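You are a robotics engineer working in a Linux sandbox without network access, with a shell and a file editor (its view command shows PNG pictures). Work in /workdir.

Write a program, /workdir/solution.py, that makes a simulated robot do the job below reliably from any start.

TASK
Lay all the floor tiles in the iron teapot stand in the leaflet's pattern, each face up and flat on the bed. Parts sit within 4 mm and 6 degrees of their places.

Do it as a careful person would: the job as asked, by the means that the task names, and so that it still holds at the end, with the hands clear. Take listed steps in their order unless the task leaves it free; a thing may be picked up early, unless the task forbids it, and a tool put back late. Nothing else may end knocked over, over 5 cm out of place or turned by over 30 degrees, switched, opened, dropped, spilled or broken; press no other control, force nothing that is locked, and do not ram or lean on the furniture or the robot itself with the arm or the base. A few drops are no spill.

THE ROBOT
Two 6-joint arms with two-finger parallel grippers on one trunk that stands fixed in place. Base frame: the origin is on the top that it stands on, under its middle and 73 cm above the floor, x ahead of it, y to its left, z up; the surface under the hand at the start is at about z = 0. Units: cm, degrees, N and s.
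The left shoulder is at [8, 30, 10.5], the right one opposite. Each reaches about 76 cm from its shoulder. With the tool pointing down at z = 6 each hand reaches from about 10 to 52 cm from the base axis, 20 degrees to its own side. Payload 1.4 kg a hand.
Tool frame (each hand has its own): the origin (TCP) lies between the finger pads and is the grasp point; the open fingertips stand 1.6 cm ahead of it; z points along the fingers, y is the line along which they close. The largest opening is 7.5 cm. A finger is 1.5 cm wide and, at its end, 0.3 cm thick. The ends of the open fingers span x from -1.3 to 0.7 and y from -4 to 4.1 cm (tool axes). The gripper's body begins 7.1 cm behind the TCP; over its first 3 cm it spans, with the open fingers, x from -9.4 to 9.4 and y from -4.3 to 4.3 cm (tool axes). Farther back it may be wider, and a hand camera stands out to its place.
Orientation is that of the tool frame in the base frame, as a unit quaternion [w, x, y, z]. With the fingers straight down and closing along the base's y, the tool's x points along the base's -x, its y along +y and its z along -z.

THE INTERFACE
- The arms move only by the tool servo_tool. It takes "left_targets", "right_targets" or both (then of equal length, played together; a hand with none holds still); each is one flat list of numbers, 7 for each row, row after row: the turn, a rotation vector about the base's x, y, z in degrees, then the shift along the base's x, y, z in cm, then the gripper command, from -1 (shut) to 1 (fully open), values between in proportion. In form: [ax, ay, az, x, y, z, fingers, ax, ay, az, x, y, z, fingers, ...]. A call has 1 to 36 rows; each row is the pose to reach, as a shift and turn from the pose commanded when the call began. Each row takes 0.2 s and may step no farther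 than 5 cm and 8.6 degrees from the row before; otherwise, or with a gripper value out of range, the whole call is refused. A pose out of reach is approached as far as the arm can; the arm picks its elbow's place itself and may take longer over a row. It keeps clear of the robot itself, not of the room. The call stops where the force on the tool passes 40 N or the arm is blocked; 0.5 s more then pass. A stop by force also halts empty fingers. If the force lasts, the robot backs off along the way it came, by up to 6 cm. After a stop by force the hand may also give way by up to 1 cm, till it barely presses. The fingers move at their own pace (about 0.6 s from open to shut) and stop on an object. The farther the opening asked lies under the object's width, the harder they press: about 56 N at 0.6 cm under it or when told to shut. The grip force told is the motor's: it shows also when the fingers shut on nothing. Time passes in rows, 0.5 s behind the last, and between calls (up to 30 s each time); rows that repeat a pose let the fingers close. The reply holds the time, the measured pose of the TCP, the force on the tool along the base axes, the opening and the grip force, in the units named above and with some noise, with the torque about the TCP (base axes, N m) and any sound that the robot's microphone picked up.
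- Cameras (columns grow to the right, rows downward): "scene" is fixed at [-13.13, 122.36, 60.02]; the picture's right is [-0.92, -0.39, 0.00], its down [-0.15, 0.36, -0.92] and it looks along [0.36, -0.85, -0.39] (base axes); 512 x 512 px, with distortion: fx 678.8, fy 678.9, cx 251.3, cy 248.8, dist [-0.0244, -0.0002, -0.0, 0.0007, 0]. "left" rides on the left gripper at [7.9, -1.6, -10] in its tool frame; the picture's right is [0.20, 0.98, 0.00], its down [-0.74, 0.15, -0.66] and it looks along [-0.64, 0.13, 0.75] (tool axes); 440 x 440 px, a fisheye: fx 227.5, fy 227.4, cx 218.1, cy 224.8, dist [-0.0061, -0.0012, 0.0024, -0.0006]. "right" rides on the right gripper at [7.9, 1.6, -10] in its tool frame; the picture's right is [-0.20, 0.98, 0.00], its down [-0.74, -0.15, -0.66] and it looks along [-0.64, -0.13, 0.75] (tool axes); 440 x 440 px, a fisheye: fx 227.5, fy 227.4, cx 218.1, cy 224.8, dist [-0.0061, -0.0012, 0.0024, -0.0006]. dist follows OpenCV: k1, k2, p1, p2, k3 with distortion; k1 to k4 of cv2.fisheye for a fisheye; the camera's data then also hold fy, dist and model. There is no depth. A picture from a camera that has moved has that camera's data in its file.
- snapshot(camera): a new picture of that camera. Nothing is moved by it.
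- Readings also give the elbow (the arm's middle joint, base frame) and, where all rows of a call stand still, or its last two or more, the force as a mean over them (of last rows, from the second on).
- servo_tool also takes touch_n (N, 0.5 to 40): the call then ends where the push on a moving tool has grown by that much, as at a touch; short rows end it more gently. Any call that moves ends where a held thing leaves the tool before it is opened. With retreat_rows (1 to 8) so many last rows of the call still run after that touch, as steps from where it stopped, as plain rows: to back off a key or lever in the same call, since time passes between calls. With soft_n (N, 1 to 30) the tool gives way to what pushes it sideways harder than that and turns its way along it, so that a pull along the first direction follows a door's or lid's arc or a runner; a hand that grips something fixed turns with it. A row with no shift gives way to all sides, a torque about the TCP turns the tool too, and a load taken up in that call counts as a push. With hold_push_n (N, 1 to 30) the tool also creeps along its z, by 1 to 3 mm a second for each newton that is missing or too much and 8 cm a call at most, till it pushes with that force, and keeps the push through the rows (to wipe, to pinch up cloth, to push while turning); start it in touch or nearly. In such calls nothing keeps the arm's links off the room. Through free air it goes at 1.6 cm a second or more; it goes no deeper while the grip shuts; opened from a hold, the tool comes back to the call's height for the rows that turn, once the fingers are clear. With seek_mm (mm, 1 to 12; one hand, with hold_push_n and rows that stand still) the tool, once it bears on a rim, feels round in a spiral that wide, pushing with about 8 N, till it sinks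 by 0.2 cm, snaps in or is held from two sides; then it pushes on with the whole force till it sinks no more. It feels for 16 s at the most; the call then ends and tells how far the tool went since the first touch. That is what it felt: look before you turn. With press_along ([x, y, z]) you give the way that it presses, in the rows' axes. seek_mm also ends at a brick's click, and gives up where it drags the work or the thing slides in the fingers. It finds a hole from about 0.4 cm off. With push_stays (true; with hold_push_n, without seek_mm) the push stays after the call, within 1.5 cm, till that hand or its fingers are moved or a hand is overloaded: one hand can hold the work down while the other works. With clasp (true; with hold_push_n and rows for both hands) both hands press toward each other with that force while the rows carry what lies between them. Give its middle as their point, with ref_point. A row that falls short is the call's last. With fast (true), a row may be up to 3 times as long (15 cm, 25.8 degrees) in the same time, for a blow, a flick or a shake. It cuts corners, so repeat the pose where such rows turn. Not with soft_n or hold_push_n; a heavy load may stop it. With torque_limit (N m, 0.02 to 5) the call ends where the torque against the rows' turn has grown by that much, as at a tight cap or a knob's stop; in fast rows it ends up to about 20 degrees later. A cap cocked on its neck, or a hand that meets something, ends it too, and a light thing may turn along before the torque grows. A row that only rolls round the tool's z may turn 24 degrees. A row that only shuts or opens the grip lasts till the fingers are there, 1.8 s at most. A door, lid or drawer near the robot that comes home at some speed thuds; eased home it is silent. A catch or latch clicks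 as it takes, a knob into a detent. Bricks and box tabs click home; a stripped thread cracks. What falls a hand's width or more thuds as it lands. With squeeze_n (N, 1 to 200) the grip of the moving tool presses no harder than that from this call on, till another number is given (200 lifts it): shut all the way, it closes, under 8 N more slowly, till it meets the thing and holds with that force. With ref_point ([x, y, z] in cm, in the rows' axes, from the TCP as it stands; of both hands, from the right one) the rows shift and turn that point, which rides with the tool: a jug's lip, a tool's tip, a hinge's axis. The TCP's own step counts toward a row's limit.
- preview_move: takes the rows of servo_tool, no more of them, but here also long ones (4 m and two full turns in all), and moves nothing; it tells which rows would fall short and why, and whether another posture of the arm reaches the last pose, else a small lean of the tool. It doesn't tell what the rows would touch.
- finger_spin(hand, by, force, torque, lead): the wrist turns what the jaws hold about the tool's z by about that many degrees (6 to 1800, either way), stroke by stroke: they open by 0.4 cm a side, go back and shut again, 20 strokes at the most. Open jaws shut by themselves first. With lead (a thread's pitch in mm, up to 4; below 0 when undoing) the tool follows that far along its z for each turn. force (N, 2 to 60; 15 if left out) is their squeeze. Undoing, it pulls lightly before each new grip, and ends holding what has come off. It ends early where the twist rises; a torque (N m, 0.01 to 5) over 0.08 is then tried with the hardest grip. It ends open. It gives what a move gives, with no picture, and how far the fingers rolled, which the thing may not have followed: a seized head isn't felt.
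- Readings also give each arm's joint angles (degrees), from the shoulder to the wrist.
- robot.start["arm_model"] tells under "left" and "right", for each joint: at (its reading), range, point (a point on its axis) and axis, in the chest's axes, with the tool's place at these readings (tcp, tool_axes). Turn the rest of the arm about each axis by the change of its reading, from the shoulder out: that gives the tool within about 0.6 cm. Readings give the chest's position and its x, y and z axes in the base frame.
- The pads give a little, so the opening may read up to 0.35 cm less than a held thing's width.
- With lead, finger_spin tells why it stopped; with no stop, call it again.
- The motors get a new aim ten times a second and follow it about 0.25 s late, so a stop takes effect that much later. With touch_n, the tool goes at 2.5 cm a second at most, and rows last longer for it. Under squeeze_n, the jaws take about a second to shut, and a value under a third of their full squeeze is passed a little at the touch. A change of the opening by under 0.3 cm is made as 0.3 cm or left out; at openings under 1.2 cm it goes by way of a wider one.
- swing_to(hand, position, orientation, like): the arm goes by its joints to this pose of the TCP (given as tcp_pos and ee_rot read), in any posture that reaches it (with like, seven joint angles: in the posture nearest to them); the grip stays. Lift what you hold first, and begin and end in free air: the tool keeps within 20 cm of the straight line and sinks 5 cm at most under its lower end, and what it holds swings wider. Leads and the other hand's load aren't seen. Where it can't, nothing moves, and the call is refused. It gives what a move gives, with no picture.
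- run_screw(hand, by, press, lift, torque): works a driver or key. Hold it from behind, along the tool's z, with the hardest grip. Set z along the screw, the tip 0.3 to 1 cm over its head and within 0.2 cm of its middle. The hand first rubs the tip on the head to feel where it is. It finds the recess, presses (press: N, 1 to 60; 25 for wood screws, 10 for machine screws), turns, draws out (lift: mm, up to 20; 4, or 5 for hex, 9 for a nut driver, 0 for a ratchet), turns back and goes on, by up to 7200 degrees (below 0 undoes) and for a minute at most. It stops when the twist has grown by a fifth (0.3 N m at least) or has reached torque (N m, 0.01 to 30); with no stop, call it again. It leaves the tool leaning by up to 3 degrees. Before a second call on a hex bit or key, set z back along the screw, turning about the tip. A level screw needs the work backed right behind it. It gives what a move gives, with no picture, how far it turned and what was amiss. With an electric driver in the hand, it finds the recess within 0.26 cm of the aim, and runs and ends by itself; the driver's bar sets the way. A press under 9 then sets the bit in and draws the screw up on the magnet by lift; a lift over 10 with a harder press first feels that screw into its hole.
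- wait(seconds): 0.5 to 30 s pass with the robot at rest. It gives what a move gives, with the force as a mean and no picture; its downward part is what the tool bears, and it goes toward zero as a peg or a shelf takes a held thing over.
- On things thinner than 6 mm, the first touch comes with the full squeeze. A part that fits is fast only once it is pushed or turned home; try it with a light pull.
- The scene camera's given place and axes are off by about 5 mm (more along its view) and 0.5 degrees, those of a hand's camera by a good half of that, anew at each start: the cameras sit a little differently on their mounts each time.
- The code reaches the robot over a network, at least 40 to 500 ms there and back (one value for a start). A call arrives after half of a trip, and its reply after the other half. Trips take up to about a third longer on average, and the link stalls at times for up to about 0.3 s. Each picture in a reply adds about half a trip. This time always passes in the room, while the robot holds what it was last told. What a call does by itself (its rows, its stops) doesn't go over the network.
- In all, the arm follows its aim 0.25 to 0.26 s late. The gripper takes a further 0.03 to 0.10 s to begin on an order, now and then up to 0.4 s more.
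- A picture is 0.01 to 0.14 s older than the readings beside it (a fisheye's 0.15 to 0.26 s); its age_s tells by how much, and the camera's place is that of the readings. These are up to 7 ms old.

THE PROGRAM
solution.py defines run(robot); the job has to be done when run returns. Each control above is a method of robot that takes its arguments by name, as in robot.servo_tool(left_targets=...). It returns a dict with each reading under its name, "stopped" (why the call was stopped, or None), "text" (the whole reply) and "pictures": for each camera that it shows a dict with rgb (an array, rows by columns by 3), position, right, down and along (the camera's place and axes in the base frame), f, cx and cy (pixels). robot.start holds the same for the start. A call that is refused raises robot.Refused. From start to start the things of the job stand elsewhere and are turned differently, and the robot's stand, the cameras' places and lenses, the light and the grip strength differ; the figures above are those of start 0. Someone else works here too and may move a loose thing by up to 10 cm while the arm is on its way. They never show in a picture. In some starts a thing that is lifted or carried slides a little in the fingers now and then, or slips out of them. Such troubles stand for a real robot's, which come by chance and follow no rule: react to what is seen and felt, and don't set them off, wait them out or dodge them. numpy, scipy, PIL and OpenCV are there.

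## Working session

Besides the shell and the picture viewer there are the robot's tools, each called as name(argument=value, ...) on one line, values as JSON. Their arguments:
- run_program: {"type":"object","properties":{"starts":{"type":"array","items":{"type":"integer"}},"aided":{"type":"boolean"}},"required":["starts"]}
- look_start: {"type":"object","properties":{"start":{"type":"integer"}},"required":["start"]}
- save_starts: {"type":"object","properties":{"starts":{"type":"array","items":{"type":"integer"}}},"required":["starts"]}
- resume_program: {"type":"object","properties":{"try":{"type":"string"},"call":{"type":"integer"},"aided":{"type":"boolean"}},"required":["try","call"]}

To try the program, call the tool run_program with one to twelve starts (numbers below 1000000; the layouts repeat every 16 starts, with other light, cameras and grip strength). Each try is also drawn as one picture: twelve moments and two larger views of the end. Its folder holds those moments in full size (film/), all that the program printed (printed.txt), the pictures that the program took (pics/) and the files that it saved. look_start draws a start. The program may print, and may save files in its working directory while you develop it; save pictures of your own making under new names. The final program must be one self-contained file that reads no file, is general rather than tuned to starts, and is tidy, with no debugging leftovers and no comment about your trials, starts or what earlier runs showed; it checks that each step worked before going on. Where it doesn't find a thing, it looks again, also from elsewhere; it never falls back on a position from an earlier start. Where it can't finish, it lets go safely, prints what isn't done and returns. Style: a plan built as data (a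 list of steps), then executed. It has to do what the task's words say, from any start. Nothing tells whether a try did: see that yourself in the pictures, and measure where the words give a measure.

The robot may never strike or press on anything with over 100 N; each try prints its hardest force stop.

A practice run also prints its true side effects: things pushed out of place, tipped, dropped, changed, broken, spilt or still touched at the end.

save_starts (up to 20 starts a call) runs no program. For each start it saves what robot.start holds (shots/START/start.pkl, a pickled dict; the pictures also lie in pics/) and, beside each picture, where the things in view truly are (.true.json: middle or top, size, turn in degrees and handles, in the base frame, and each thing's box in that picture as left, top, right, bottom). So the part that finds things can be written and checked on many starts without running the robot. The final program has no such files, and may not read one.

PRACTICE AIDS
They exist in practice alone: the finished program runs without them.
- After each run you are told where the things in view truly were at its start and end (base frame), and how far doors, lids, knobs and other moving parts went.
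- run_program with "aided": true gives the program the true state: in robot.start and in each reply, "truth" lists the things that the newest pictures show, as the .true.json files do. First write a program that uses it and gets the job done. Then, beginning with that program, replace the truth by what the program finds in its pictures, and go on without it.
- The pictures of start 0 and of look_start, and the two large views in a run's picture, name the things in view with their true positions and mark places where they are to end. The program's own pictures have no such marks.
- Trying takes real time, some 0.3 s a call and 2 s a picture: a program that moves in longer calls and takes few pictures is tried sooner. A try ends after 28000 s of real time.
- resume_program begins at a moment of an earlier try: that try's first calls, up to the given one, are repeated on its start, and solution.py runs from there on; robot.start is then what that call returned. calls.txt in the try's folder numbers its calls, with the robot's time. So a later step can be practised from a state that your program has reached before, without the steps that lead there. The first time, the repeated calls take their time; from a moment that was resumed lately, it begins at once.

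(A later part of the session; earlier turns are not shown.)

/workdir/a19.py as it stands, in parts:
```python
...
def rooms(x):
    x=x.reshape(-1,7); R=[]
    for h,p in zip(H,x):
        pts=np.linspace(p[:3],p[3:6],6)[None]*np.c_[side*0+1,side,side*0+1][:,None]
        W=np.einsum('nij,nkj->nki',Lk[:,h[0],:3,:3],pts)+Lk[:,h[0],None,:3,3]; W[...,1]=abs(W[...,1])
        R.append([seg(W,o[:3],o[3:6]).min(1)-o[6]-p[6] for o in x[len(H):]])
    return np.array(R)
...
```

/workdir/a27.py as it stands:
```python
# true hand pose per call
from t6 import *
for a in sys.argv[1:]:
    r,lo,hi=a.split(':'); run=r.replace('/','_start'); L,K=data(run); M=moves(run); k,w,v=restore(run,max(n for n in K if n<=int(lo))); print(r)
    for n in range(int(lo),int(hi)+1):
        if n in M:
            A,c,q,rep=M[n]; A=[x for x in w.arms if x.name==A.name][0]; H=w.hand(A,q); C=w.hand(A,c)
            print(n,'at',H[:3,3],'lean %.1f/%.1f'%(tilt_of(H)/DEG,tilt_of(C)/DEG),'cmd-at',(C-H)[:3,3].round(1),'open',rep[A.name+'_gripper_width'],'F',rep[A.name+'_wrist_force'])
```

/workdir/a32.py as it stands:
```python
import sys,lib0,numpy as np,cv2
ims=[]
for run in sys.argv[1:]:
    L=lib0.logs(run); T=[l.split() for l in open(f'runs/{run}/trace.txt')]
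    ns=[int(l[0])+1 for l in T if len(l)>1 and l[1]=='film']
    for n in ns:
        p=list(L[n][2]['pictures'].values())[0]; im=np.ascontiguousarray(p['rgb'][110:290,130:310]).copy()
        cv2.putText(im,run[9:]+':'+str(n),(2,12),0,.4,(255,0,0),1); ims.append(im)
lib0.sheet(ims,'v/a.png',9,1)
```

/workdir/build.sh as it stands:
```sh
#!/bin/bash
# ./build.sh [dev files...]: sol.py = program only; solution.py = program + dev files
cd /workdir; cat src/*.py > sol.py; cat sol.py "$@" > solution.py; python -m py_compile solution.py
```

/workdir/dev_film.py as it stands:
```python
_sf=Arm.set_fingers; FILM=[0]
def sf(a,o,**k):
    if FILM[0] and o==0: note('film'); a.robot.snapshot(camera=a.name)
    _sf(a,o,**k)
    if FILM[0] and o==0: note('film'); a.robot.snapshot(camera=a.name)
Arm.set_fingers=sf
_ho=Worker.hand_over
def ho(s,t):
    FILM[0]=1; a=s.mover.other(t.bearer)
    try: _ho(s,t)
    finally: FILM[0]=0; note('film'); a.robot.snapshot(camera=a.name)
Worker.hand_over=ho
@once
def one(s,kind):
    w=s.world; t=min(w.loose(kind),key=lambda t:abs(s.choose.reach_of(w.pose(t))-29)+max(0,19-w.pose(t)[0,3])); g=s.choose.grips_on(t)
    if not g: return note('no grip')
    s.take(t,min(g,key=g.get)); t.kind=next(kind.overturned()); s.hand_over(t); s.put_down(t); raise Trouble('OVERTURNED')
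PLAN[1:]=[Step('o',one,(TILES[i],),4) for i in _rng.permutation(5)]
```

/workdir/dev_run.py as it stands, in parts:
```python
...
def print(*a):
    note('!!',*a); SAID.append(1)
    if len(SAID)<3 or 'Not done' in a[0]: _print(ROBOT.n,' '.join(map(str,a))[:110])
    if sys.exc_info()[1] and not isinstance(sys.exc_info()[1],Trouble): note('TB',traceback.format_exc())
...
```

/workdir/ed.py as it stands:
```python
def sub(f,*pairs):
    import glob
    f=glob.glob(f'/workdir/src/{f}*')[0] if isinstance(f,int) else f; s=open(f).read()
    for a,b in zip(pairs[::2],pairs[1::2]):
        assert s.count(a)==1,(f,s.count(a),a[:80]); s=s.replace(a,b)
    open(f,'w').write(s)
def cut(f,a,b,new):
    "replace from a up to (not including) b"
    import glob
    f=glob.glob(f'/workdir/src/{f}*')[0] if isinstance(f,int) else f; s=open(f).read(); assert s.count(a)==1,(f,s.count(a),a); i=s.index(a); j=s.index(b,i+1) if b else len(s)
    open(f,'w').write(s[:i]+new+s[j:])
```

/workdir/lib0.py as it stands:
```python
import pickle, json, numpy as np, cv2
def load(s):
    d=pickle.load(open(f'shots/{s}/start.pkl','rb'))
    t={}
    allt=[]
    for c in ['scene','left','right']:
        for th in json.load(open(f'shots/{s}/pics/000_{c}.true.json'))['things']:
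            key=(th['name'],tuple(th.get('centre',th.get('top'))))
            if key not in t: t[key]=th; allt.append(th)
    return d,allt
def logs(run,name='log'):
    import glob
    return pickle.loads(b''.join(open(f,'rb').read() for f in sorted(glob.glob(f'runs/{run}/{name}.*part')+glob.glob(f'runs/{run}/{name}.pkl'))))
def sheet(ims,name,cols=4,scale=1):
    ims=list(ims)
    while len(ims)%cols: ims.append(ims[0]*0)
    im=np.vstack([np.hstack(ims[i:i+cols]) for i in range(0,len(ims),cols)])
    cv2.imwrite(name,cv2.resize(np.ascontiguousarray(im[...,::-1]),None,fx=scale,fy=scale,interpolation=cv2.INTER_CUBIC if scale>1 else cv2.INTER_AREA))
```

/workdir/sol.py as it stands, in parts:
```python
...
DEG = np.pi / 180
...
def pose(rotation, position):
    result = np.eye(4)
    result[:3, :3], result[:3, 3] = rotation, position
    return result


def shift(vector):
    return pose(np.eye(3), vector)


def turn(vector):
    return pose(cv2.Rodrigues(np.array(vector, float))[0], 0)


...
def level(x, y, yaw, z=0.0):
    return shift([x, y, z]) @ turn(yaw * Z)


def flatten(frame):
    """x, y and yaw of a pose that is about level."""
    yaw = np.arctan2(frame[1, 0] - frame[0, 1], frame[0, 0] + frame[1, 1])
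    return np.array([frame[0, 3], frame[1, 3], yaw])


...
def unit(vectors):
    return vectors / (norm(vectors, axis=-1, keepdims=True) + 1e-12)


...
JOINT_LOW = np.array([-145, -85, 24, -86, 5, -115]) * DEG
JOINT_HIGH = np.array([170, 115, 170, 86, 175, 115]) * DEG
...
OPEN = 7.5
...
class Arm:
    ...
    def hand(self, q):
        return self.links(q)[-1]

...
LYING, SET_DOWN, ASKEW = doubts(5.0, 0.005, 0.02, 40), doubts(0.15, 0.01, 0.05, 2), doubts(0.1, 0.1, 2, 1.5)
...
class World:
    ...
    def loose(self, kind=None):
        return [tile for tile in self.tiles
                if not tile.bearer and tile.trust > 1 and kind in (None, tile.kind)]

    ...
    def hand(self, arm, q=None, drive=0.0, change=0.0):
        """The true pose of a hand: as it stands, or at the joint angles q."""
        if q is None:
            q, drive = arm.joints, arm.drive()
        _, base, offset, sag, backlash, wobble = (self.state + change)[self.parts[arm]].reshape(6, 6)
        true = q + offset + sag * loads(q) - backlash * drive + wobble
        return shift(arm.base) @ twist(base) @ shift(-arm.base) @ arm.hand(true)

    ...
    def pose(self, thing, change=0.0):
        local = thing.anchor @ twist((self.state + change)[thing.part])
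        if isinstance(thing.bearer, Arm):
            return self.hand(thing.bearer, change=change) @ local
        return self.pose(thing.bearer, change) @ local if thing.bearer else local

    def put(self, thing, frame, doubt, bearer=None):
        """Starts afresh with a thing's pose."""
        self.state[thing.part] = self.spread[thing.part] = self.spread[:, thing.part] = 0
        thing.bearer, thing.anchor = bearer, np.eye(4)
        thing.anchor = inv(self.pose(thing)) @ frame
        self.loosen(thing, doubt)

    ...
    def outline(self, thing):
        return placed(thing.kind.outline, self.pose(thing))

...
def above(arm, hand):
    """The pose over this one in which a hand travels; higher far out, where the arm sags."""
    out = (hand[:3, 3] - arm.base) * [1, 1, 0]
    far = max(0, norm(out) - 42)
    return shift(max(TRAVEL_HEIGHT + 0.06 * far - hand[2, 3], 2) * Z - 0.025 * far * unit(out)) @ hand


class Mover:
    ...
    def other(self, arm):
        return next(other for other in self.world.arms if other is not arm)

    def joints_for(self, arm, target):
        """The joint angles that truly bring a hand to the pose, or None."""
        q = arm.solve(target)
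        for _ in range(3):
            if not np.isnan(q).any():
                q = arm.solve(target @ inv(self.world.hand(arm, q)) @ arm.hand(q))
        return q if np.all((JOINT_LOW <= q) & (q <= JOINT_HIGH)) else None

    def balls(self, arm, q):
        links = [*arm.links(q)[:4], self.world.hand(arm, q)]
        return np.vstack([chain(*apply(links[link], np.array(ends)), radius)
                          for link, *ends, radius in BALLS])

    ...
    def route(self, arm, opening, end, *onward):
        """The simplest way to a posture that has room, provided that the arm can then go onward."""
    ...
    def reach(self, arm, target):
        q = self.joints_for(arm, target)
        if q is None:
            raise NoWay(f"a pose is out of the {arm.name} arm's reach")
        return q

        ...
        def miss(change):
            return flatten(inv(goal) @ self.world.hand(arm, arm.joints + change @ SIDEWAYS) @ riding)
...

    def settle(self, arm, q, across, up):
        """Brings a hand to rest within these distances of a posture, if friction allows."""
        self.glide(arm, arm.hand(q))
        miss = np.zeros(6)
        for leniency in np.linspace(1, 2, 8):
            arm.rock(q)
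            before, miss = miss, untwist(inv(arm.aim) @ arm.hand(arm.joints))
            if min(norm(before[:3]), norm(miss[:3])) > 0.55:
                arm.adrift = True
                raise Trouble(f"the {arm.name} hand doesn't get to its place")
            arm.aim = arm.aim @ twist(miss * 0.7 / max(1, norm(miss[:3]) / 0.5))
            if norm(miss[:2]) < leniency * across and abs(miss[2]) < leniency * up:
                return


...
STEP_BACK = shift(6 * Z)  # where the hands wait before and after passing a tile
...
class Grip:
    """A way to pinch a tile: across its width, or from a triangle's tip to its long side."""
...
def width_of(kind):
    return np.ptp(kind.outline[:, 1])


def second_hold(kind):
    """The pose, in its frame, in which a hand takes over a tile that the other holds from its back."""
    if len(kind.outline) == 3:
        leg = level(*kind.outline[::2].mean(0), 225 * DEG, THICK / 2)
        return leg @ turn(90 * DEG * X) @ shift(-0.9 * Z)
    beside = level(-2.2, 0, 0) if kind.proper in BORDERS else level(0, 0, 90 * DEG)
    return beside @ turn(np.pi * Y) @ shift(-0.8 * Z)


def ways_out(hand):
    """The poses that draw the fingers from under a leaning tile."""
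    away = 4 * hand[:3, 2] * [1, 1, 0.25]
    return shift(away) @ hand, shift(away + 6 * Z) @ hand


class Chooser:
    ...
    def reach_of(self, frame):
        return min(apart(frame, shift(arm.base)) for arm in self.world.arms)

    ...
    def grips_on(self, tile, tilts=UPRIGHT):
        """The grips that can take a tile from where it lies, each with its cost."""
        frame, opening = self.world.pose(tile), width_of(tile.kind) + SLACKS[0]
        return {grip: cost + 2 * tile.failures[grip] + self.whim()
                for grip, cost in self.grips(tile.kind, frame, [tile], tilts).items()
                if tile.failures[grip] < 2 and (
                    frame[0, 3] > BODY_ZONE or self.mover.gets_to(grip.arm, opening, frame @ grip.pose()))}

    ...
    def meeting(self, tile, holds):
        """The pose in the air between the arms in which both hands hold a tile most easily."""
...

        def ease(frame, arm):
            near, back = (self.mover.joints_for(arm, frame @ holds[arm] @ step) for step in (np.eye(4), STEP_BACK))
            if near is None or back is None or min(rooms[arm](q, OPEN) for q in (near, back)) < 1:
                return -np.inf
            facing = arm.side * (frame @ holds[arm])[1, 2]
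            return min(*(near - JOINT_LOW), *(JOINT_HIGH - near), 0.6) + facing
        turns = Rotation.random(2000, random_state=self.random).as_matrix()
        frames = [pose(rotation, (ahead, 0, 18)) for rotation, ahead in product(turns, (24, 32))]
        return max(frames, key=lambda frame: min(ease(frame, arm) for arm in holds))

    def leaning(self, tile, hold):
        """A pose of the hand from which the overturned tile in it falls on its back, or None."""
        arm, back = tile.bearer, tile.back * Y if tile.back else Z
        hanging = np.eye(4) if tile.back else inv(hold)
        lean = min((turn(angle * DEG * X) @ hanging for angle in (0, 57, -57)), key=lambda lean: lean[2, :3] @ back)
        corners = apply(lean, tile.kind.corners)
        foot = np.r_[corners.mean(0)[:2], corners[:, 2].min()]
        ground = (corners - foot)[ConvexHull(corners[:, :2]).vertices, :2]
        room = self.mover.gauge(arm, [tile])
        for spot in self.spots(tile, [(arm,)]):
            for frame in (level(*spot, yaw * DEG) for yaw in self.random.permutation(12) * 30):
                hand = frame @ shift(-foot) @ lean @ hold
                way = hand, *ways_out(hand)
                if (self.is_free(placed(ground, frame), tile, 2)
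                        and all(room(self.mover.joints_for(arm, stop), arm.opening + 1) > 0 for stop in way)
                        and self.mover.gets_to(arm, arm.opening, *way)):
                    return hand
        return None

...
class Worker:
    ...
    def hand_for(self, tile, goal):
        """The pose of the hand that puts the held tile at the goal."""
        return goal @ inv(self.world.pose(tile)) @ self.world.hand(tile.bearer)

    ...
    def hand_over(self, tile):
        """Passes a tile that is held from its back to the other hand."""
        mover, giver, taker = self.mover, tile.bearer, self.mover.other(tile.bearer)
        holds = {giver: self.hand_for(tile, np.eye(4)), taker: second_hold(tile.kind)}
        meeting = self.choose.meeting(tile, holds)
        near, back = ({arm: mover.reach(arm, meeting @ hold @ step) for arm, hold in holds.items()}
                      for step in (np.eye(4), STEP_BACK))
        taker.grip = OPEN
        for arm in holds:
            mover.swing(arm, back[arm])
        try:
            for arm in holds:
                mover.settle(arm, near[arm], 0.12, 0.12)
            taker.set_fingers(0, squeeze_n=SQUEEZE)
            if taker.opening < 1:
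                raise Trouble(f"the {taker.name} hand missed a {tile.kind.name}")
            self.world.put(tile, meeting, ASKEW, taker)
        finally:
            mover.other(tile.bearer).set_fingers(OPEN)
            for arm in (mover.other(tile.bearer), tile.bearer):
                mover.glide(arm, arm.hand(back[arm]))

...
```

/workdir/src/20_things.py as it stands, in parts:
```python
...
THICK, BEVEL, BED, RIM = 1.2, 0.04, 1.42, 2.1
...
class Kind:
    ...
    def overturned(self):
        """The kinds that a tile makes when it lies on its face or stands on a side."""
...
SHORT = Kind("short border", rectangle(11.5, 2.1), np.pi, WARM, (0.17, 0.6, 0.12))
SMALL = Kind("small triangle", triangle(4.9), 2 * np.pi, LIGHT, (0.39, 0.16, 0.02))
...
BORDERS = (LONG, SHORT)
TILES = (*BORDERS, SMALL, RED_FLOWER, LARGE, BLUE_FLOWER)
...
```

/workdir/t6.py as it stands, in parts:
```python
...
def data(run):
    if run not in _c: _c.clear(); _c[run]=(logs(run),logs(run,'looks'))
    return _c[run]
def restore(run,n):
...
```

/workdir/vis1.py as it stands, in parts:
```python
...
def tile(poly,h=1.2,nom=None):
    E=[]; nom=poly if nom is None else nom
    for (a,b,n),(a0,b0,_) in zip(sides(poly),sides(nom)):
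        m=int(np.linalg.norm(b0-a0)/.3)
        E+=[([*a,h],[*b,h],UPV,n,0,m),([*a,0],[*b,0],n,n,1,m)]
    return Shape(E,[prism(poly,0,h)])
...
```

```bash
cd /workdir && cat > a33.py <<'E'
from t6 import *
for run in sys.argv[1:]:
  n=min(data(run)[1])
  for kind in TILES[:5]:
    k,w,v=restore(run,n); w.robot.preview_move=lambda **k:{'text':''}
    for a in w.arms: a.joints=a.parked; a.aim=a.hand(a.parked)
    t=min(w.loose(kind),key=lambda t:abs(k.choose.reach_of(w.pose(t))-29)+max(0,19-w.pose(t)[0,3])); g=k.choose.grips_on(t)
    if not g: print('no grip'); continue
    g=min(g,key=g.get); a=g.arm; a.joints=k.mover.reach(a,above(a,w.pose(t)@g.pose())); a.aim=a.hand(a.joints); t.kind=next(kind.overturned())
    w.put(t,w.hand(a)@inv(g.pose()),ASKEW,a); b=k.mover.other(a); holds={a:g.pose(),b:second_hold(t.kind)}
    t0=time.time(); m=k.choose.meeting(t,holds); Q=[k.mover.reach(x,m@holds[x]) for x in holds]; t1=time.time()
    A,B=[k.mover.balls(x,q) for x,q in zip(holds,Q)]
    print(kind.name,m[:3,3],[(q/DEG).astype(int).tolist() for q in Q],'gap %.1f'%(norm(A[:,None,:3]-B[:,:3],axis=2)-A[:,3:]-B[:,3]).min(),'%.0fs'%(t1-t0),end=' ')
    for x in holds: k.mover.route(x,OPEN,k.mover.reach(x,m@holds[x]@STEP_BACK))
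    b.joints=k.mover.reach(b,m@holds[b]@STEP_BACK); b.aim=b.hand(b.joints); b.opening=1.2 if len(kind.outline)==3 else width_of(kind); w.put(t,w.hand(b)@inv(holds[b]),ASKEW,b)
    h=k.choose.leaning(t,holds[b]); print(None if h is None else (h[:3,3].round(1),(k.mover.reach(b,h)/DEG).astype(int).tolist()),'%.0fs'%(time.time()-t1))
E
python a33.py 025_start111 025_start101
```

```text
long border [32.  0. 18.] [[22, -2, 145, -54, 19, -15], [31, -11, 141, -37, 33, -25]] gap 15.2 16s (array([ 29.7, -30. ,   0.4]), [1, 7, 121, 51, 91, -3]) 5s
short border [24.  0. 18.] [[28, -8, 149, -52, 23, 41], [29, -12, 148, -42, 32, 43]] gap 15.2 17s (array([18.9,  0.6,  0.4]), [70, 21, 103, 57, 87, -48]) 1s
small triangle [24.  0. 18.] [[43, -17, 117, 43, 45, -96], [64, -14, 112, 51, 84, -99]] gap 4.3 16s (array([20.6,  2.4,  1.9]), [31, 21, 122, 34, 30, 5]) 1s
red flower [32.  0. 18.] [[26, -9, 140, -24, 21, -67], [23, 8, 142, -69, 28, 50]] gap 15.8 17s (array([20. ,  5. ,  0.4]), [66, 14, 113, 55, 87, -52]) 1s
large triangle [24.  0. 18.] [[32, 5, 101, 60, 42, 53], [69, -18, 117, 43, 92, -89]] gap 5.9 16s (array([20.8,  3.1,  2.6]), [30, 0, 152, -8, 41, 48]) 1s
long border [32.  0. 18.] [[29, -5, 157, -67, 36, -51], [30, -12, 145, -34, 22, -64]] gap 15.2 16s (array([31.9, 11.6,  0.4]), [34, 23, 100, 54, 87, 5]) 1sTraceback (most recent call last):
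  File "/workdir/a33.py", line 11, in <module>
    t0=time.time(); m=k.choose.meeting(t,holds); Q=[k.mover.reach(x,m@holds[x]) for x in holds]; t1=time.time()
                                                    ~~~~~~~~~~~~~^^^^^^^^^^^^^^
  File "/workdir/sol.py", line 1439, in reach
    raise NoWay(f"a pose is out of the {arm.name} arm's reach")
sol.NoWay: a pose is out of the right arm's reach
```

```bash
cd /workdir && python - <<'E'
from ed import *
cut(70,'        def ease(frame','    def leaning','''        def ease(frame, arm):
            near, back = (self.mover.joints_for(arm, frame @ holds[arm] @ step) for step in (np.eye(4), STEP_BACK))
            if min(rooms[arm](q, OPEN) for q in (near, back)) < 1:
                return -np.inf
            return -(1 / (near - JOINT_LOW) + 1 / (JOINT_HIGH - near)).sum()
        across = sum(arm.side * hold[:3, 2] for arm, hold in holds.items())
        facing = turn(unit(np.cross(across, Y)) * np.arccos(unit(across) @ Y))
        frames = [shift([ahead, aside, 18]) @ turn(spin * DEG * Y) @ facing
                  for ahead, aside, spin in product((22, 28, 34), (0, 8, -8), range(0, 360, 20))]
        return max(frames, key=lambda frame: min(ease(frame, arm) for arm in holds))

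''')
E
./build.sh dev_log.py dev_run.py dev_roll.py dev_film.py; python a33.py 025_start96 025_start101
```

```text
long border [34.  0. 18.] [[24, -1, 139, -53, 23, -10], [23, -2, 135, -42, 23, -7]] gap 15.2 2s (array([ 32.2, -15.7,   0.4]), [23, 19, 106, 55, 87, 26]) 4s
short border [34.  0. 18.] [[21, 15, 132, -63, 20, 89], [29, -1, 153, -61, 29, -87]] gap 16.5 2s (array([ 37.2, -15.7,   0.4]), [19, 29, 92, 59, 87, 23]) 2s
small triangle [34.  0. 18.] [[47, -16, 123, 6, 85, -18], [37, -11, 120, 9, 76, 26]] gap 4.3 1s (array([ 24.8, -12.6,   1.9]), [77, 1, 146, 17, 143, -16]) 1s
red flower [34.  0. 18.] [[21, -2, 142, -49, 21, -27], [23, 12, 130, -57, 23, 59]] gap 15.8 2s (array([35. , 26.8,  0.4]), [7, 18, 107, 51, 91, 3]) 1s
large triangle [22. -8. 18.] [[16, -18, 121, 62, 45, 71], [69, -10, 111, 31, 75, -106]] gap 5.9 1s (array([34.9, 27.8,  2.6]), [-24, -7, 158, -13, 46, 48]) 1s
long border [34.  0. 18.] [[22, 0, 139, -47, 23, -10], [26, -3, 135, -45, 23, -8]] gap 15.2 2s (array([31.9, 11.6,  0.4]), [34, 23, 100, 54, 87, 5]) 1s
short border [34.  0. 18.] [[25, 0, 152, -61, 26, -90], [20, 20, 125, -59, 18, 91]] gap 16.5 2s (array([25.6,  9.1,  0.4]), [56, 6, 121, 49, 87, -93]) 1s
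small triangle [22. -8. 18.] [[39, -29, 118, 59, 57, -85], [67, -9, 112, 32, 70, -105]] gap 4.3 1s (array([20.6,  2.9,  1.9]), [32, 0, 154, -15, 42, 50]) 1s
red flower [34.  0. 18.] [[26, -9, 144, -35, 32, -51], [23, 4, 130, -38, 25, 38]] gap 15.0 1s (array([27.5, 12.7,  0.4]), [37, 15, 111, 51, 87, 8]) 1s
large triangle [22. -8. 18.] [[18, -19, 121, 62, 48, 70], [67, -10, 112, 33, 71, -104]] gap 5.9 1s (array([20.8,  3.3,  2.6]), [31, -1, 153, -11, 41, 49]) 1s
```

run_program(starts=[111,96,101])

```text
start 111: the program ran to its end; ended at 1893 s after 802 calls; force stops 0; side effects: none; picture: runs/026_start111/film.png
truly, at the start (base frame, cm): iron teapot stand middle [32.5, 5.0, 1.1], turned -90.0 degrees; long border tile middle [44.8, 10.3, 0.6], turned -82.0 degrees; long border tile middle [11.0, 0.7, 0.6], turned -112.0 degrees; short border tile middle [37.0, 32.3, 0.6], turned 105.0 degrees; short border tile middle [28.0, -15.2, 0.6], turned -11.0 degrees; small triangle tile middle [25.2, 26.2, 0.6], turned -126.0 degrees; small triangle tile middle [20.8, -4.4, 0.6], turned -132.0 degrees; small triangle tile middle [21.5, 11.7, 0.6], turned -20.0 degrees; large triangle tile middle [55.0, 25.4, 0.6], turned -147.0 degrees; large triangle tile middle [40.7, -25.5, 0.6], turned -37.0 degrees; large triangle tile middle [13.7, -18.3, 0.6], turned 34.0 degrees; flower tile middle [43.8, 47.7, 0.6], turned -8.0 degrees; flower tile middle [25.3, -22.9, 0.6], turned -138.0 degrees; flower tile middle [55.1, 35.6, 0.6], turned 125.0 degrees; tile leaflet middle [63.8, -3.5, 13.3], turned -89.0 degrees
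truly, at the end (base frame, cm): iron teapot stand middle [32.5, 5.0, 1.1], turned -90.0 degrees; long border tile middle [44.8, 10.3, 0.6], turned -82.0 degrees; long border tile middle [16.7, -0.9, 0.6], turned -89.0 degrees; short border tile middle [37.0, 32.3, 0.6], turned 105.0 degrees; short border tile middle [21.9, -6.0, 0.6], turned 91.0 degrees; small triangle tile middle [12.7, 16.5, 0.6], turned 76.0 degrees; small triangle tile middle [25.2, 26.2, 0.6], turned -126.0 degrees; small triangle tile middle [29.7, -29.7, 0.6], turned 148.0 degrees; small triangle tile middle [21.5, 11.7, 0.6], turned -20.0 degrees; large triangle tile middle [55.0, 25.4, 0.6], turned -147.0 degrees; large triangle tile middle [13.0, 45.9, 0.6], turned -92.0 degrees; large triangle tile middle [34.3, -18.5, 0.6], turned 101.0 degrees; flower tile middle [43.8, 47.7, 0.6], turned -8.0 degrees; flower tile middle [26.7, -16.1, 0.6], turned 151.0 degrees; flower tile middle [55.1, 35.6, 0.6], turned 125.0 degrees
85 o: the left hand doesn't get to its place
117 o: a small triangle on its face doesn't lie where it was set down
real 2063 cpu 385

start 96: the program ran to its end; ended at 1542 s after 632 calls; force stops 0; side effects: none; picture: runs/026_start96/film.png
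truly, at the start (base frame, cm): iron teapot stand middle [32.5, 5.0, 1.1], turned -90.0 degrees; long border tile middle [47.0, 3.3, 0.6], turned -95.0 degrees; long border tile middle [22.8, 4.3, 0.6], turned 91.0 degrees; short border tile middle [42.1, 31.9, 0.6], turned 90.0 degrees; short border tile middle [15.3, -22.4, 0.6], turned -167.0 degrees; small triangle tile middle [34.4, 34.1, 0.6], turned -115.0 degrees; small triangle tile middle [37.7, 45.8, 0.6], turned -105.0 degrees; small triangle tile middle [46.8, -23.1, 0.6], turned -51.0 degrees; small triangle tile middle [30.0, -33.7, 0.6], turned 24.0 degrees; large triangle tile middle [48.4, 37.7, 0.6], turned 133.0 degrees; large triangle tile middle [20.6, 42.1, 0.6], turned 152.0 degrees; large triangle tile middle [45.4, -14.9, 0.6], turned 143.0 degrees; large triangle tile middle [33.2, -23.1, 0.6], turned 99.0 degrees; flower tile middle [13.1, 8.7, 0.6], turned -108.0 degrees; flower tile middle [14.0, -6.2, 0.6], turned -127.0 degrees; flower tile middle [46.4, 49.3, 0.6], turned -11.0 degrees
truly, at the end (base frame, cm): iron teapot stand middle [32.5, 5.0, 1.1], turned -90.0 degrees; long border tile middle [47.0, 3.3, 0.6], turned -95.0 degrees; long border tile middle [20.5, 6.8, 0.6], turned -92.0 degrees; short border tile middle [30.8, 26.4, 0.6], turned 178.0 degrees; short border tile middle [15.3, -22.4, 0.6], turned -167.0 degrees; small triangle tile middle [41.0, 23.8, 0.6], turned 135.0 degrees; small triangle tile middle [37.7, 45.8, 0.6], turned -105.0 degrees; small triangle tile middle [46.8, -23.1, 0.6], turned -51.0 degrees; small triangle tile middle [30.0, -33.7, 0.6], turned 24.0 degrees; large triangle tile middle [48.4, 37.7, 0.6], turned 133.0 degrees; large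 triangle tile middle [20.6, 42.1, 0.6], turned 152.0 degrees; large triangle tile middle [45.4, -14.9, 0.6], turned 143.0 degrees; large triangle tile middle [41.2, 31.2, 0.6], turned 135.0 degrees; flower tile middle [13.1, 8.7, 0.6], turned -108.0 degrees; flower tile middle [7.3, -12.6, 0.6], turned -126.0 degrees; flower tile middle [46.4, 49.3, 0.6], turned -11.0 degrees
75 o: a red flower isn't to be seen where it lay
151 o: OVERTURNED
616 Not done: o
real 1695 cpu 349

start 101: the program ran to its end; ended at 968 s after 431 calls; force stops 0; side effects: none; picture: runs/026_start101/film.png
truly, at the start (base frame, cm): iron teapot stand middle [28.9, -34.5, 1.1], turned -88.0 degrees; long border tile middle [42.6, -39.0, 0.6], turned -70.0 degrees; long border tile middle [18.2, -25.3, 0.6], turned -92.0 degrees; short border tile middle [10.9, -4.2, 0.6], turned 69.0 degrees; short border tile middle [45.5, -72.2, 0.6], turned 91.0 degrees; small triangle tile middle [9.2, -15.5, 0.6], turned -132.0 degrees; small triangle tile middle [23.1, -57.6, 0.6], turned 104.0 degrees; small triangle tile middle [55.5, -65.3, 0.6], turned 104.0 degrees; large triangle tile middle [35.9, -10.9, 0.6], turned 129.0 degrees; large triangle tile middle [43.8, 0.1, 0.6], turned 7.0 degrees; large triangle tile middle [44.7, -54.3, 0.6], turned 14.0 degrees; large triangle tile middle [22.1, -69.8, 0.6], turned -107.0 degrees; flower tile middle [50.1, -6.8, 0.6], turned 92.0 degrees; flower tile middle [10.2, -45.8, 0.6], turned -79.0 degrees; flower tile middle [30.5, 3.4, 0.6], turned -60.0 degrees; tile leaflet middle [63.3, -33.2, 13.3], turned -89.0 degrees
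truly, at the end (base frame, cm): iron teapot stand middle [28.9, -34.5, 1.1], turned -88.0 degrees; long border tile middle [42.6, -39.0, 0.6], turned -70.0 degrees; long border tile middle [18.2, -25.3, 0.6], turned -92.0 degrees; short border tile middle [29.6, -5.4, 0.6], turned -151.0 degrees; short border tile middle [45.5, -72.2, 0.6], turned 91.0 degrees; small triangle tile middle [9.2, -15.5, 0.6], turned -132.0 degrees; small triangle tile middle [23.0, -1.6, 0.6], turned 97.0 degrees; small triangle tile middle [39.3, -25.4, 0.6], turned 170.0 degrees; small triangle tile middle [55.5, -65.3, 0.6], turned 104.0 degrees; large triangle tile middle [24.9, 14.7, 0.6], turned 90.0 degrees; large triangle tile middle [44.7, -54.3, 0.6], turned 14.0 degrees; large triangle tile middle [22.1, -69.8, 0.6], turned -107.0 degrees; flower tile middle [50.1, -6.8, 0.6], turned 92.0 degrees; flower tile middle [10.2, -45.8, 0.6], turned -79.0 degrees; flower tile middle [30.5, 3.4, 0.6], turned -60.0 degrees
103 o: OVERTURNED
217 o: the left hand doesn't get to its place
415 Not done: o; o; o
real 1179 cpu 275
```

```bash
cd /workdir && for s in 111 96 101; do echo; echo == $s; grep "TEST\|!!\|enter\|hand_over\|leaning\|rescue\|TB" runs/026_start$s/trace.txt | sed 's/ q \[.*//; s/\[.*\]//' | cut -c1-90 | tr -s ' ' | awk '/TEST/{printf "\n"} {printf "%s |", $0}'; done; python a32.py 026_start111 026_start96 026_start101
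```

```text
== 111

 57 TEST one small triangle | 85 !! o: the left hand doesn't get to its place | 96 leaning None | 117 !! o: a small triangle on its face doesn't lie where it was set down |
 146 TEST one short border | 177 hand_over 2.08 | 181 leaning  | 193 !! o: OVERTURNED | 214 enter short border on its face z 0.0 tilt 2 | 216 rescue short border on its face  | 245 hand_over 2.08 | 249 leaning  |
 283 TEST one large triangle | 310 hand_over 1.16 | 314 leaning  | 326 !! o: OVERTURNED | 347 enter large triangle on its face z -0.2 tilt 2 | 349 rescue large triangle on its face  | 362 !! o: a pose is out of the left arm's reach | 366 leaning None | 381 rescue large triangle on its face  | 412 hand_over 1.12 | 416 leaning  |
 456 TEST one long border | 492 !! o: the right hand doesn't get to its place | 504 leaning None | 506 !! o: the left arm stopped: stopped in row 8 (left hand): the held thing left the too | 526 enter long border on its face z 1.8 tilt 7 | 528 rescue long border on its face  | 544 !! o: the left arm stopped: stopped in row 7 (left hand): the held thing left the too | 579 enter long border on its face z 1.6 tilt 8 | 581 rescue long border on its face  | 611 hand_over 2.08 | 615 leaning  |
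 652 TEST one red flower | 683 hand_over 4.98 | 687 leaning  | 699 !! o: OVERTURNED | 718 enter red flower on its face z -0.1 tilt 0 | 720 rescue red flower on its face  | 751 hand_over 4.98 | 755 leaning  |
== 96

 57 TEST one red flower | 75 !! o: a red flower isn't to be seen where it lay |
 104 TEST one long border | 135 hand_over 2.08 | 139 leaning  | 151 !! o: OVERTURNED | 174 enter long border on its face z -0.1 tilt 3 | 176 rescue long border on its face  | 214 hand_over 2.11 | 218 leaning  |
 249 TEST one short border | 278 hand_over 2.08 | 282 leaning  | 294 !! o: OVERTURNED | 317 enter short border on its face z -0.0 tilt 2 | 319 rescue short border on its face  | 347 hand_over 2.08 | 351 leaning  |
 400 TEST one small triangle | 426 !! o: the right hand doesn't get to its place | 438 leaning None | 457 !! o: a small triangle on its face doesn't lie where it was set down |
 477 TEST one large triangle | 504 hand_over 1.16 | 508 leaning  | 520 !! o: OVERTURNED | 539 enter large triangle on its face z -0.1 tilt 2 | 541 rescue large triangle on its face  | 554 !! o: a pose is out of the left arm's reach | 558 leaning None | 573 rescue large triangle on its face  | 585 !! o: a pose is out of the left arm's reach | 589 leaning None | 604 rescue large triangle on its face  | 616 !! o: a pose is out of the left arm's reach | 616 !! Not done: o | 617 leaning None |
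== 101

 51 TEST one short border | 86 hand_over 2.08 | 90 leaning  | 103 !! o: OVERTURNED | 126 enter short border on its face z 0.1 tilt 1 | 128 rescue short border on its face  | 156 hand_over 2.08 | 160 leaning  |
 191 TEST one small triangle | 217 !! o: the left hand doesn't get to its place | 229 leaning None | 248 !! o: a small triangle on its face doesn't lie where it was set down |
 268 TEST one large triangle | 294 hand_over 1.15 | 298 leaning  | 310 !! o: OVERTURNED | 335 enter large triangle on its face z -0.2 tilt 1 | 337 rescue large triangle on its face  | 341 !! o: a large triangle on its face isn't to be seen where it lay | 365 enter large triangle on its face z -0.1 tilt 2 | 367 rescue large triangle on its face  | 380 !! o: a pose is out of the left arm's reach | 386 leaning None | 403 rescue large triangle on its face  | 415 !! o: a pose is out of the left arm's reach | 415 !! Not done: o; o; o | 416 leaning None |
```

View /workdir/v/a.png

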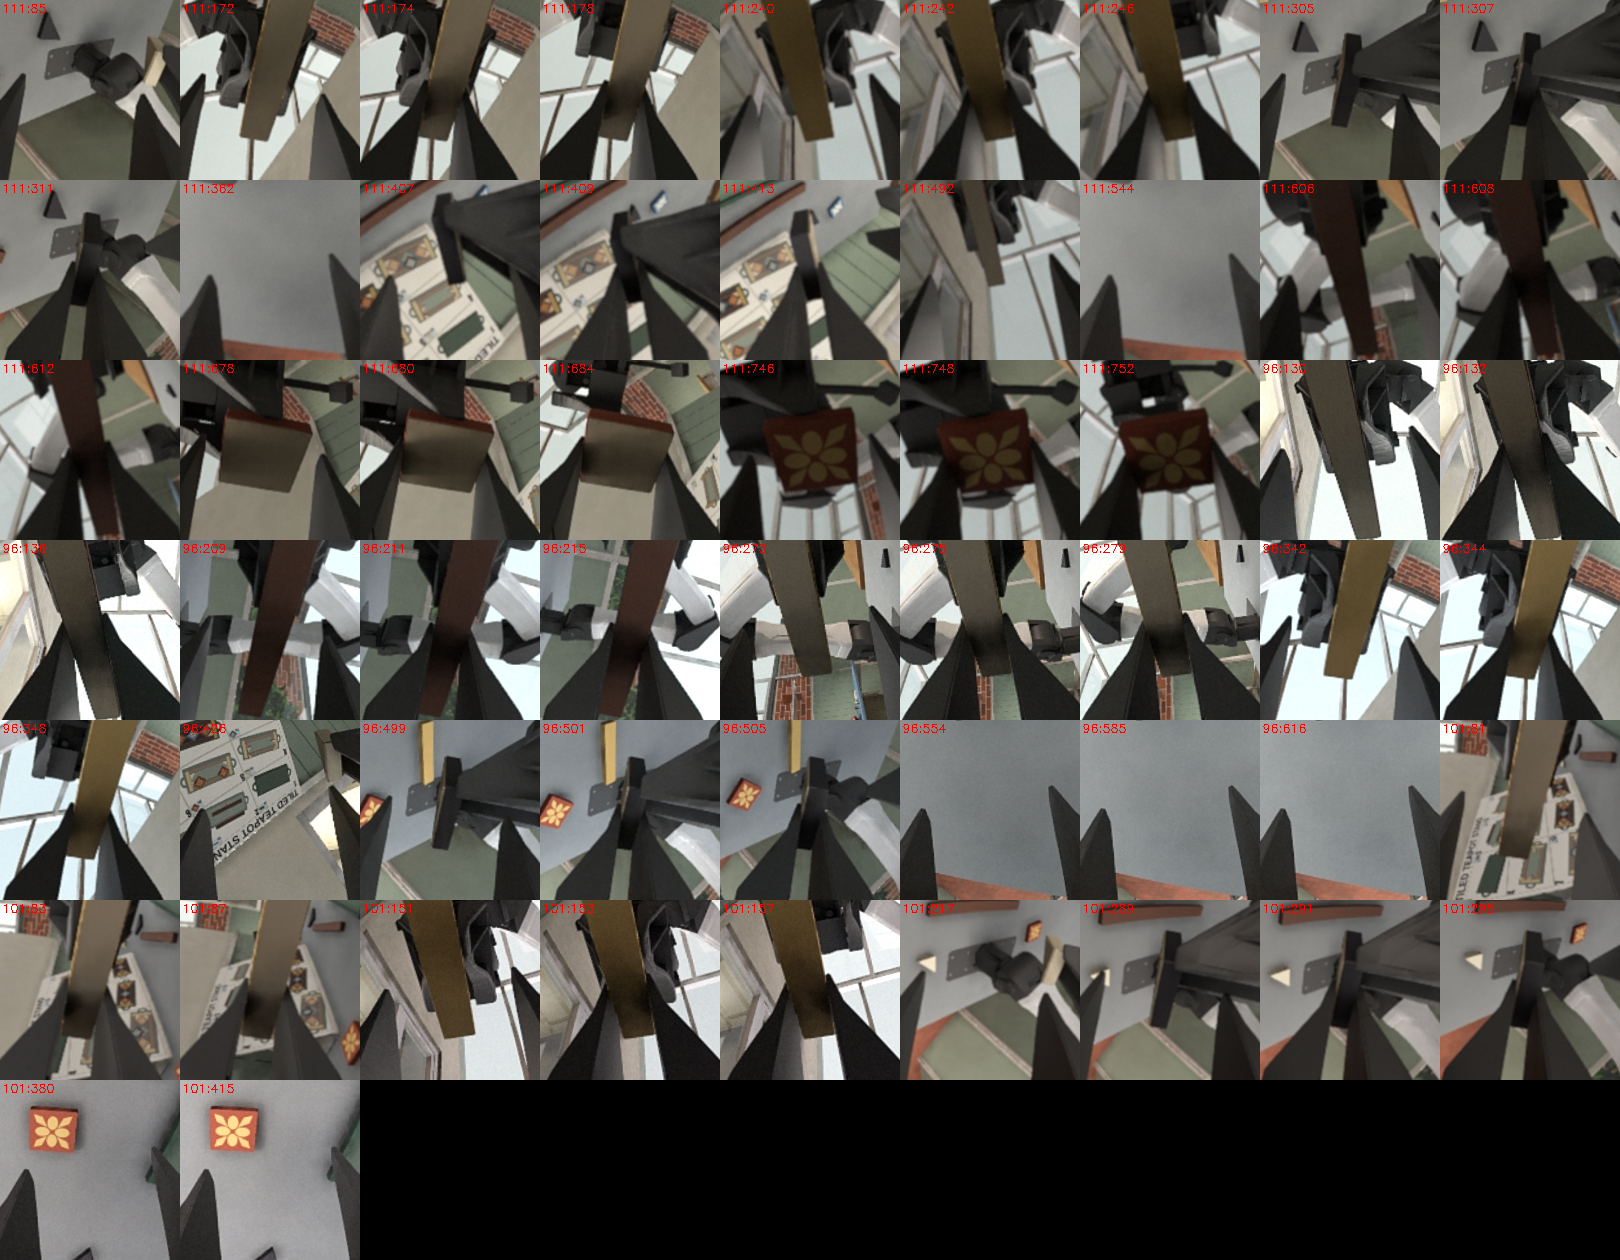

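```bash
cd /workdir && python a27.py 026_start111:76:82 026_start111:484:489 026_start96:419:423 026_start101:210:214 | cut -c1-200; python - <<'E'
import lib0
L=lib0.logs('026_start111')
for n in (79,80,486,487): print(n,L[n][0],L[n][2]['text'][:300].replace('\n',' | '))
E
grep -h " take [a-z]" runs/026_*/trace.txt | sed 's/\[.*\]//' | tr -s ' ' | tr '\n' '|'
```

```text
026_start111
76 at [21.99 -8.61 18.81] lean 45.1/45.1 cmd-at [ 0.1  0.  -0.2] open 2.31 F [2.5, -0.8, 2.1]
77 at [22.01 -8.67 18.23] lean 44.6/45.1 cmd-at [0.1 0.1 0.3] open 2.31 F [0.8, -0.6, 0.3]
78 at [22.07 -8.69 18.53] lean 45.0/45.3 cmd-at [0.1 0.1 0.2] open 2.31 F [-1.4, 0.2, -0.2]
79 at [21.26 -6.9  19.08] lean 43.3/44.9 cmd-at [-0.1 -1.7 -0.5] open 7.46 F [0.2, 7.6, 5.1]
80 at [21.27 -7.03 18.18] lean 42.3/44.9 cmd-at [-0.2 -1.5  0.4] open 7.46 F [-2.5, 7.8, 0.8]
81 at [21.29 -7.12 18.13] lean 42.4/45.5 cmd-at [-0.2 -1.8  0.5] open 7.46 F [-0.8, 7.8, 3.2]
82 at [21.29 -7.12 18.13] lean 42.4/45.5 cmd-at [-0.2 -1.8  0.5] open 7.46 F [-1.9, 8.6, 2.1]
026_start111
484 at [27.84  0.83 17.58] lean 89.7/90.6 cmd-at [ 0.2 -0.3  0.9] open 2.08 F [-0.8, 0.0, -1.5]
485 at [28.    0.71 18.07] lean 90.0/90.8 cmd-at [ 0.1 -0.2  0.7] open 2.08 F [0.6, -1.0, -0.3]
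486 at [26.89  1.09 19.7 ] lean 87.8/88.4 cmd-at [0.5 0.4 0.6] open 7.49 F [-3.2, -2.4, -0.2]
487 at [27.32  1.48 20.08] lean 88.3/88.4 cmd-at [0.1 0.1 0.2] open 7.49 F [0.0, -1.1, 0.6]
488 at [27.6   1.2  20.02] lean 88.7/88.9 cmd-at [0.1 0.1 0.3] open 7.49 F [-2.2, -1.6, -1.3]
489 at [27.6   1.2  20.02] lean 88.7/88.9 cmd-at [0.1 0.1 0.3] open 7.49 F [-2.2, -1.3, -1.4]
026_start96
419 at [33.46  0.67 18.22] lean 62.9/63.6 cmd-at [ 0.2 -0.1  0.5] open 2.31 F [-0.2, 0.3, -0.5]
420 at [34.09 -0.81 18.8 ] lean 61.5/63.5 cmd-at [0.3 1.4 0.7] open 7.49 F [-4.8, -8.3, 1.0]
421 at [34.58 -0.57 18.85] lean 61.6/63.5 cmd-at [-0.2  1.2  0.6] open 7.46 F [-1.6, -5.1, 0.4]
422 at [34.57 -0.51 18.79] lean 61.8/64.0 cmd-at [-0.3  1.4  0.7] open 7.46 F [-1.6, -5.8, 1.1]
423 at [34.57 -0.51 18.79] lean 61.8/64.0 cmd-at [-0.3  1.4  0.7] open 7.46 F [-1.8, -6.5, -0.3]
026_start101
210 at [22.06 -8.76 18.6 ] lean 45.2/45.4 cmd-at [0.1 0.1 0.2] open 2.3 F [0.7, 0.0, -0.5]
211 at [21.42 -6.84 19.45] lean 43.1/45.0 cmd-at [-0.2 -1.7 -0.6] open 7.42 F [1.4, 8.7, 5.2]
212 at [21.53 -6.95 18.35] lean 42.2/45.0 cmd-at [-0.3 -1.6  0.5] open 7.42 F [-0.3, 6.9, -0.3]
213 at [21.5  -7.09 18.25] lean 42.4/45.6 cmd-at [-0.3 -1.8  0.7] open 7.42 F [-1.0, 7.0, 0.8]
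214 at [21.5  -7.09 18.25] lean 42.4/45.6 cmd-at [-0.3 -1.8  0.7] open 7.42 F [-0.7, 8.0, 1.2]
79 servo_tool t: 199.5 | left_tcp_pos: [21.18, -5.24, 19.08] | left_ee_rot: [0.353, 0.935, 0.023, -0.038] | left_wrist_force: [0.2, 7.6, 5.1] | left_mean force: [0.12, 7.48, 5.27] | left_wrist_torque: [-0.2, -0.02, -0.11] | left_gripper_width: 7.46 | left_grasp_force: 0.1 | left_joint angles: [64.2, -10.2, 0.0, 111.0, 41.9, 70.3
80 servo_tool t: 205.7 | left_tcp_pos: [21.19, -5.37, 18.19] | left_ee_rot: [0.345, 0.938, 0.028, -0.033] | left_wrist_force: [-2.5, 7.8, 0.8] | left_wrist_torque: [-0.19, -0.06, 0.01] | left_gripper_width: 7.46 | left_grasp_force: 0.1 | left_joint angles: [65.0, -9.5, 0.0, 112.0, 40.7, 71.8, -105.5] | left_elbow: [5.0, 32.19, 3
486 servo_tool t: 1151.7 | left_tcp_pos: [28.04, 2.59, 17.39] | left_ee_rot: [0.432, 0.451, 0.554, -0.551] | left_wrist_force: [0.0, -0.5, 0.3] | left_mean force: [-0.26, -0.08, -0.57] | left_wrist_torque: [0.04, 0.07, 0.04] | left_gripper_width: 2.08 | left_grasp_force: 14.0 | left_joint angles: [25.0, -9.9, 0.0, 147.7, -44.8, 2
487 servo_tool t: 1157.9 | left_tcp_pos: [28.04, 2.59, 17.39] | left_ee_rot: [0.432, 0.451, 0.554, -0.551] | left_wrist_force: [-0.5, 0.0, -1.5] | left_wrist_torque: [0.05, 0.04, -0.02] | left_gripper_width: 2.08 | left_grasp_force: 13.9 | left_joint angles: [25.0, -9.9, 0.0, 147.7, -44.9, 24.0, 10.1] | left_elbow: [3.69, 31.1, 3
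 57 take short border right 0 0| 128 take short border on its face left 180 0| 191 take small triangle right 180 0| 268 take large triangle right 0 0| 337 take large triangle on its face left 180 0| 367 take large triangle on its face left 0 0| 403 take large triangle on its face left 0 0| 57 take small triangle right 180 0| 146 take short border right 180 0| 216 take short border on its face left 180 0| 283 take large triangle right 0 0| 349 take large triangle on its face left 0 0| 381 take large triangle on its face left 180 0| 462 take long border left 180 0| 528 take long border on its face left 0 12| 581 take long border on its face left 0 12| 652 take red flower right 0 0| 720 take red flower on its face left 0 0| 69 take red flower right 0 0| 104 take long border left 180 0| 176 take long border on its face right 0 0| 249 take short border left 0 0| 319 take short border on its face right 180 0| 400 take small triangle left 180 0| 477 take large triangle right 0 0| 541 take large triangle on its face left 0 0| 573 take large triangle on its face left 0 0| 604 take large triangle on its face left 0 0|
```

```bash
cd /workdir && python - <<'E'
from ed import *
cut(70,'def second_hold','def ways_out','''def second_hold(kind, first):
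    """Given a hand's pose in the frame of a tile that it holds from the back, that of the other hand."""
    side = np.sign(first[0, 0])
    if len(kind.outline) == 3:  # by its faces, at the short side where the first hand leaves room
        middle = kind.outline[::2].mean(0) * [side, 1]
        return level(*middle, (270 - 45 * side) * DEG, THICK / 2) @ turn(90 * side * DEG * X) @ shift(-0.9 * Z)
    beside = level(-2.2, 0, 0) if kind.proper in BORDERS else level(0, 0, 90 * DEG)
    return level(0, 0, flatten(first)[2]) @ beside @ turn(np.pi * Y) @ shift(-0.8 * Z)


''')
sub(70,'''        frames = [shift([ahead, aside, 18]) @ turn(spin * DEG * Y) @ facing
                  for ahead, aside, spin in product((22, 28, 34), (0, 8, -8), range(0, 360, 20))]''',
'''        frames = [level(ahead, aside, yaw * DEG, 18) @ turn(spin * DEG * Y) @ facing for ahead, aside, yaw, spin
                  in product((22, 28, 34), (0, 8, -8), (0, 30, -30), range(0, 360, 20))]''')
sub(80,'''        holds = {giver: self.hand_for(tile, np.eye(4)), taker: second_hold(tile.kind)}
''','''        first = self.hand_for(tile, np.eye(4))
        holds = {giver: first, taker: second_hold(tile.kind, first)}
''','mover.settle(arm, near[arm], 0.12, 0.12)','mover.settle(arm, near[arm], 0.12, 0.12, limit=1.0)')
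sub(60,'def settle(self, arm, q, across, up):','def settle(self, arm, q, across, up, limit=0.55):','norm(miss[:3])) > 0.55:','norm(miss[:3])) > limit:')
E
./build.sh dev_log.py dev_run.py dev_roll.py dev_film.py; cat > a34.py <<'E'
from t6 import *
for run in sys.argv[1:]:
    n=min(data(run)[1]); k,w,v=restore(run,n)
    for kind,a,d,tl in product((SMALL,SHORT),w.arms,(0,180),(0,25)):
        t=w.loose(kind)[0]; g=Grip(a,d,tl,THICK); holds={a:g.pose(),k.mover.other(a):second_hold(kind,g.pose())}
        m=k.choose.meeting(t,holds); Q=[k.mover.joints_for(x,m@holds[x]) for x in holds]
        if any(q is None for q in Q): print(kind.name,a.name,d,tl,'NONE'); continue
        A,B=[k.mover.balls(x,q) for x,q in zip(holds,Q)]
        print(kind.name,a.name,d,tl,m[:3,3],[(q/DEG).astype(int).tolist() for q in Q],'gap %.1f'%(norm(A[:,None,:3]-B[:,:3],axis=2)-A[:,3:]-B[:,3]).min())
E
python a34.py 026_start101
```

```text
small triangle left 0 0 [34.  8. 18.] [[9, 2, 109, 60, 35, 105], [53, 4, 99, 27, 107, 63]] gap 5.8
small triangle left 0 25 NONE
small triangle left 180 0 [22.  0. 18.] [[34, 2, 101, 60, 43, 51], [80, -18, 122, 36, 112, -81]] gap 5.8
small triangle left 180 25 [28.  8. 18.] [[17, -8, 109, 51, 45, 28], [79, 14, 92, 43, 129, -75]] gap 0.9
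small triangle right 0 0 [22.  0. 18.] [[34, -3, 108, 52, 47, 50], [85, -16, 122, 33, 118, -83]] gap 5.8
small triangle right 0 25 [22.  0. 18.] [[38, -3, 104, 55, 57, 51], [83, -7, 108, 47, 115, -62]] gap 0.9
small triangle right 180 0 [34. -8. 18.] [[7, -1, 118, 48, 35, 104], [58, 3, 101, 20, 113, 58]] gap 5.8
small triangle right 180 25 NONE
short border left 0 0 [34.  0. 18.] [[19, 16, 132, -60, 16, 91], [30, -2, 154, -61, 32, -90]] gap 16.5
short border left 0 25 [34.  0. 18.] [[20, 8, 141, -58, 30, 95], [39, -10, 156, -52, 53, -84]] gap 13.3
short border left 180 0 [34.  0. 18.] [[19, 16, 132, -60, 16, 91], [30, -2, 154, -61, 32, -90]] gap 16.5
short border left 180 25 [34.  0. 18.] [[20, 8, 141, -56, 30, 98], [38, -12, 154, -47, 52, -80]] gap 13.3
short border right 0 0 [34.  0. 18.] [[25, 0, 152, -61, 26, -90], [20, 20, 126, -58, 18, 91]] gap 16.5
short border right 0 25 [34.  0. 18.] [[20, 8, 141, -56, 34, 94], [39, -10, 155, -54, 49, -82]] gap 13.3
short border right 180 0 [34.  0. 18.] [[25, 0, 152, -61, 26, -90], [20, 20, 126, -58, 18, 91]] gap 16.5
short border right 180 25 [34.  0. 18.] [[20, 8, 141, -53, 34, 97], [39, -12, 154, -49, 49, -78]] gap 13.3
```

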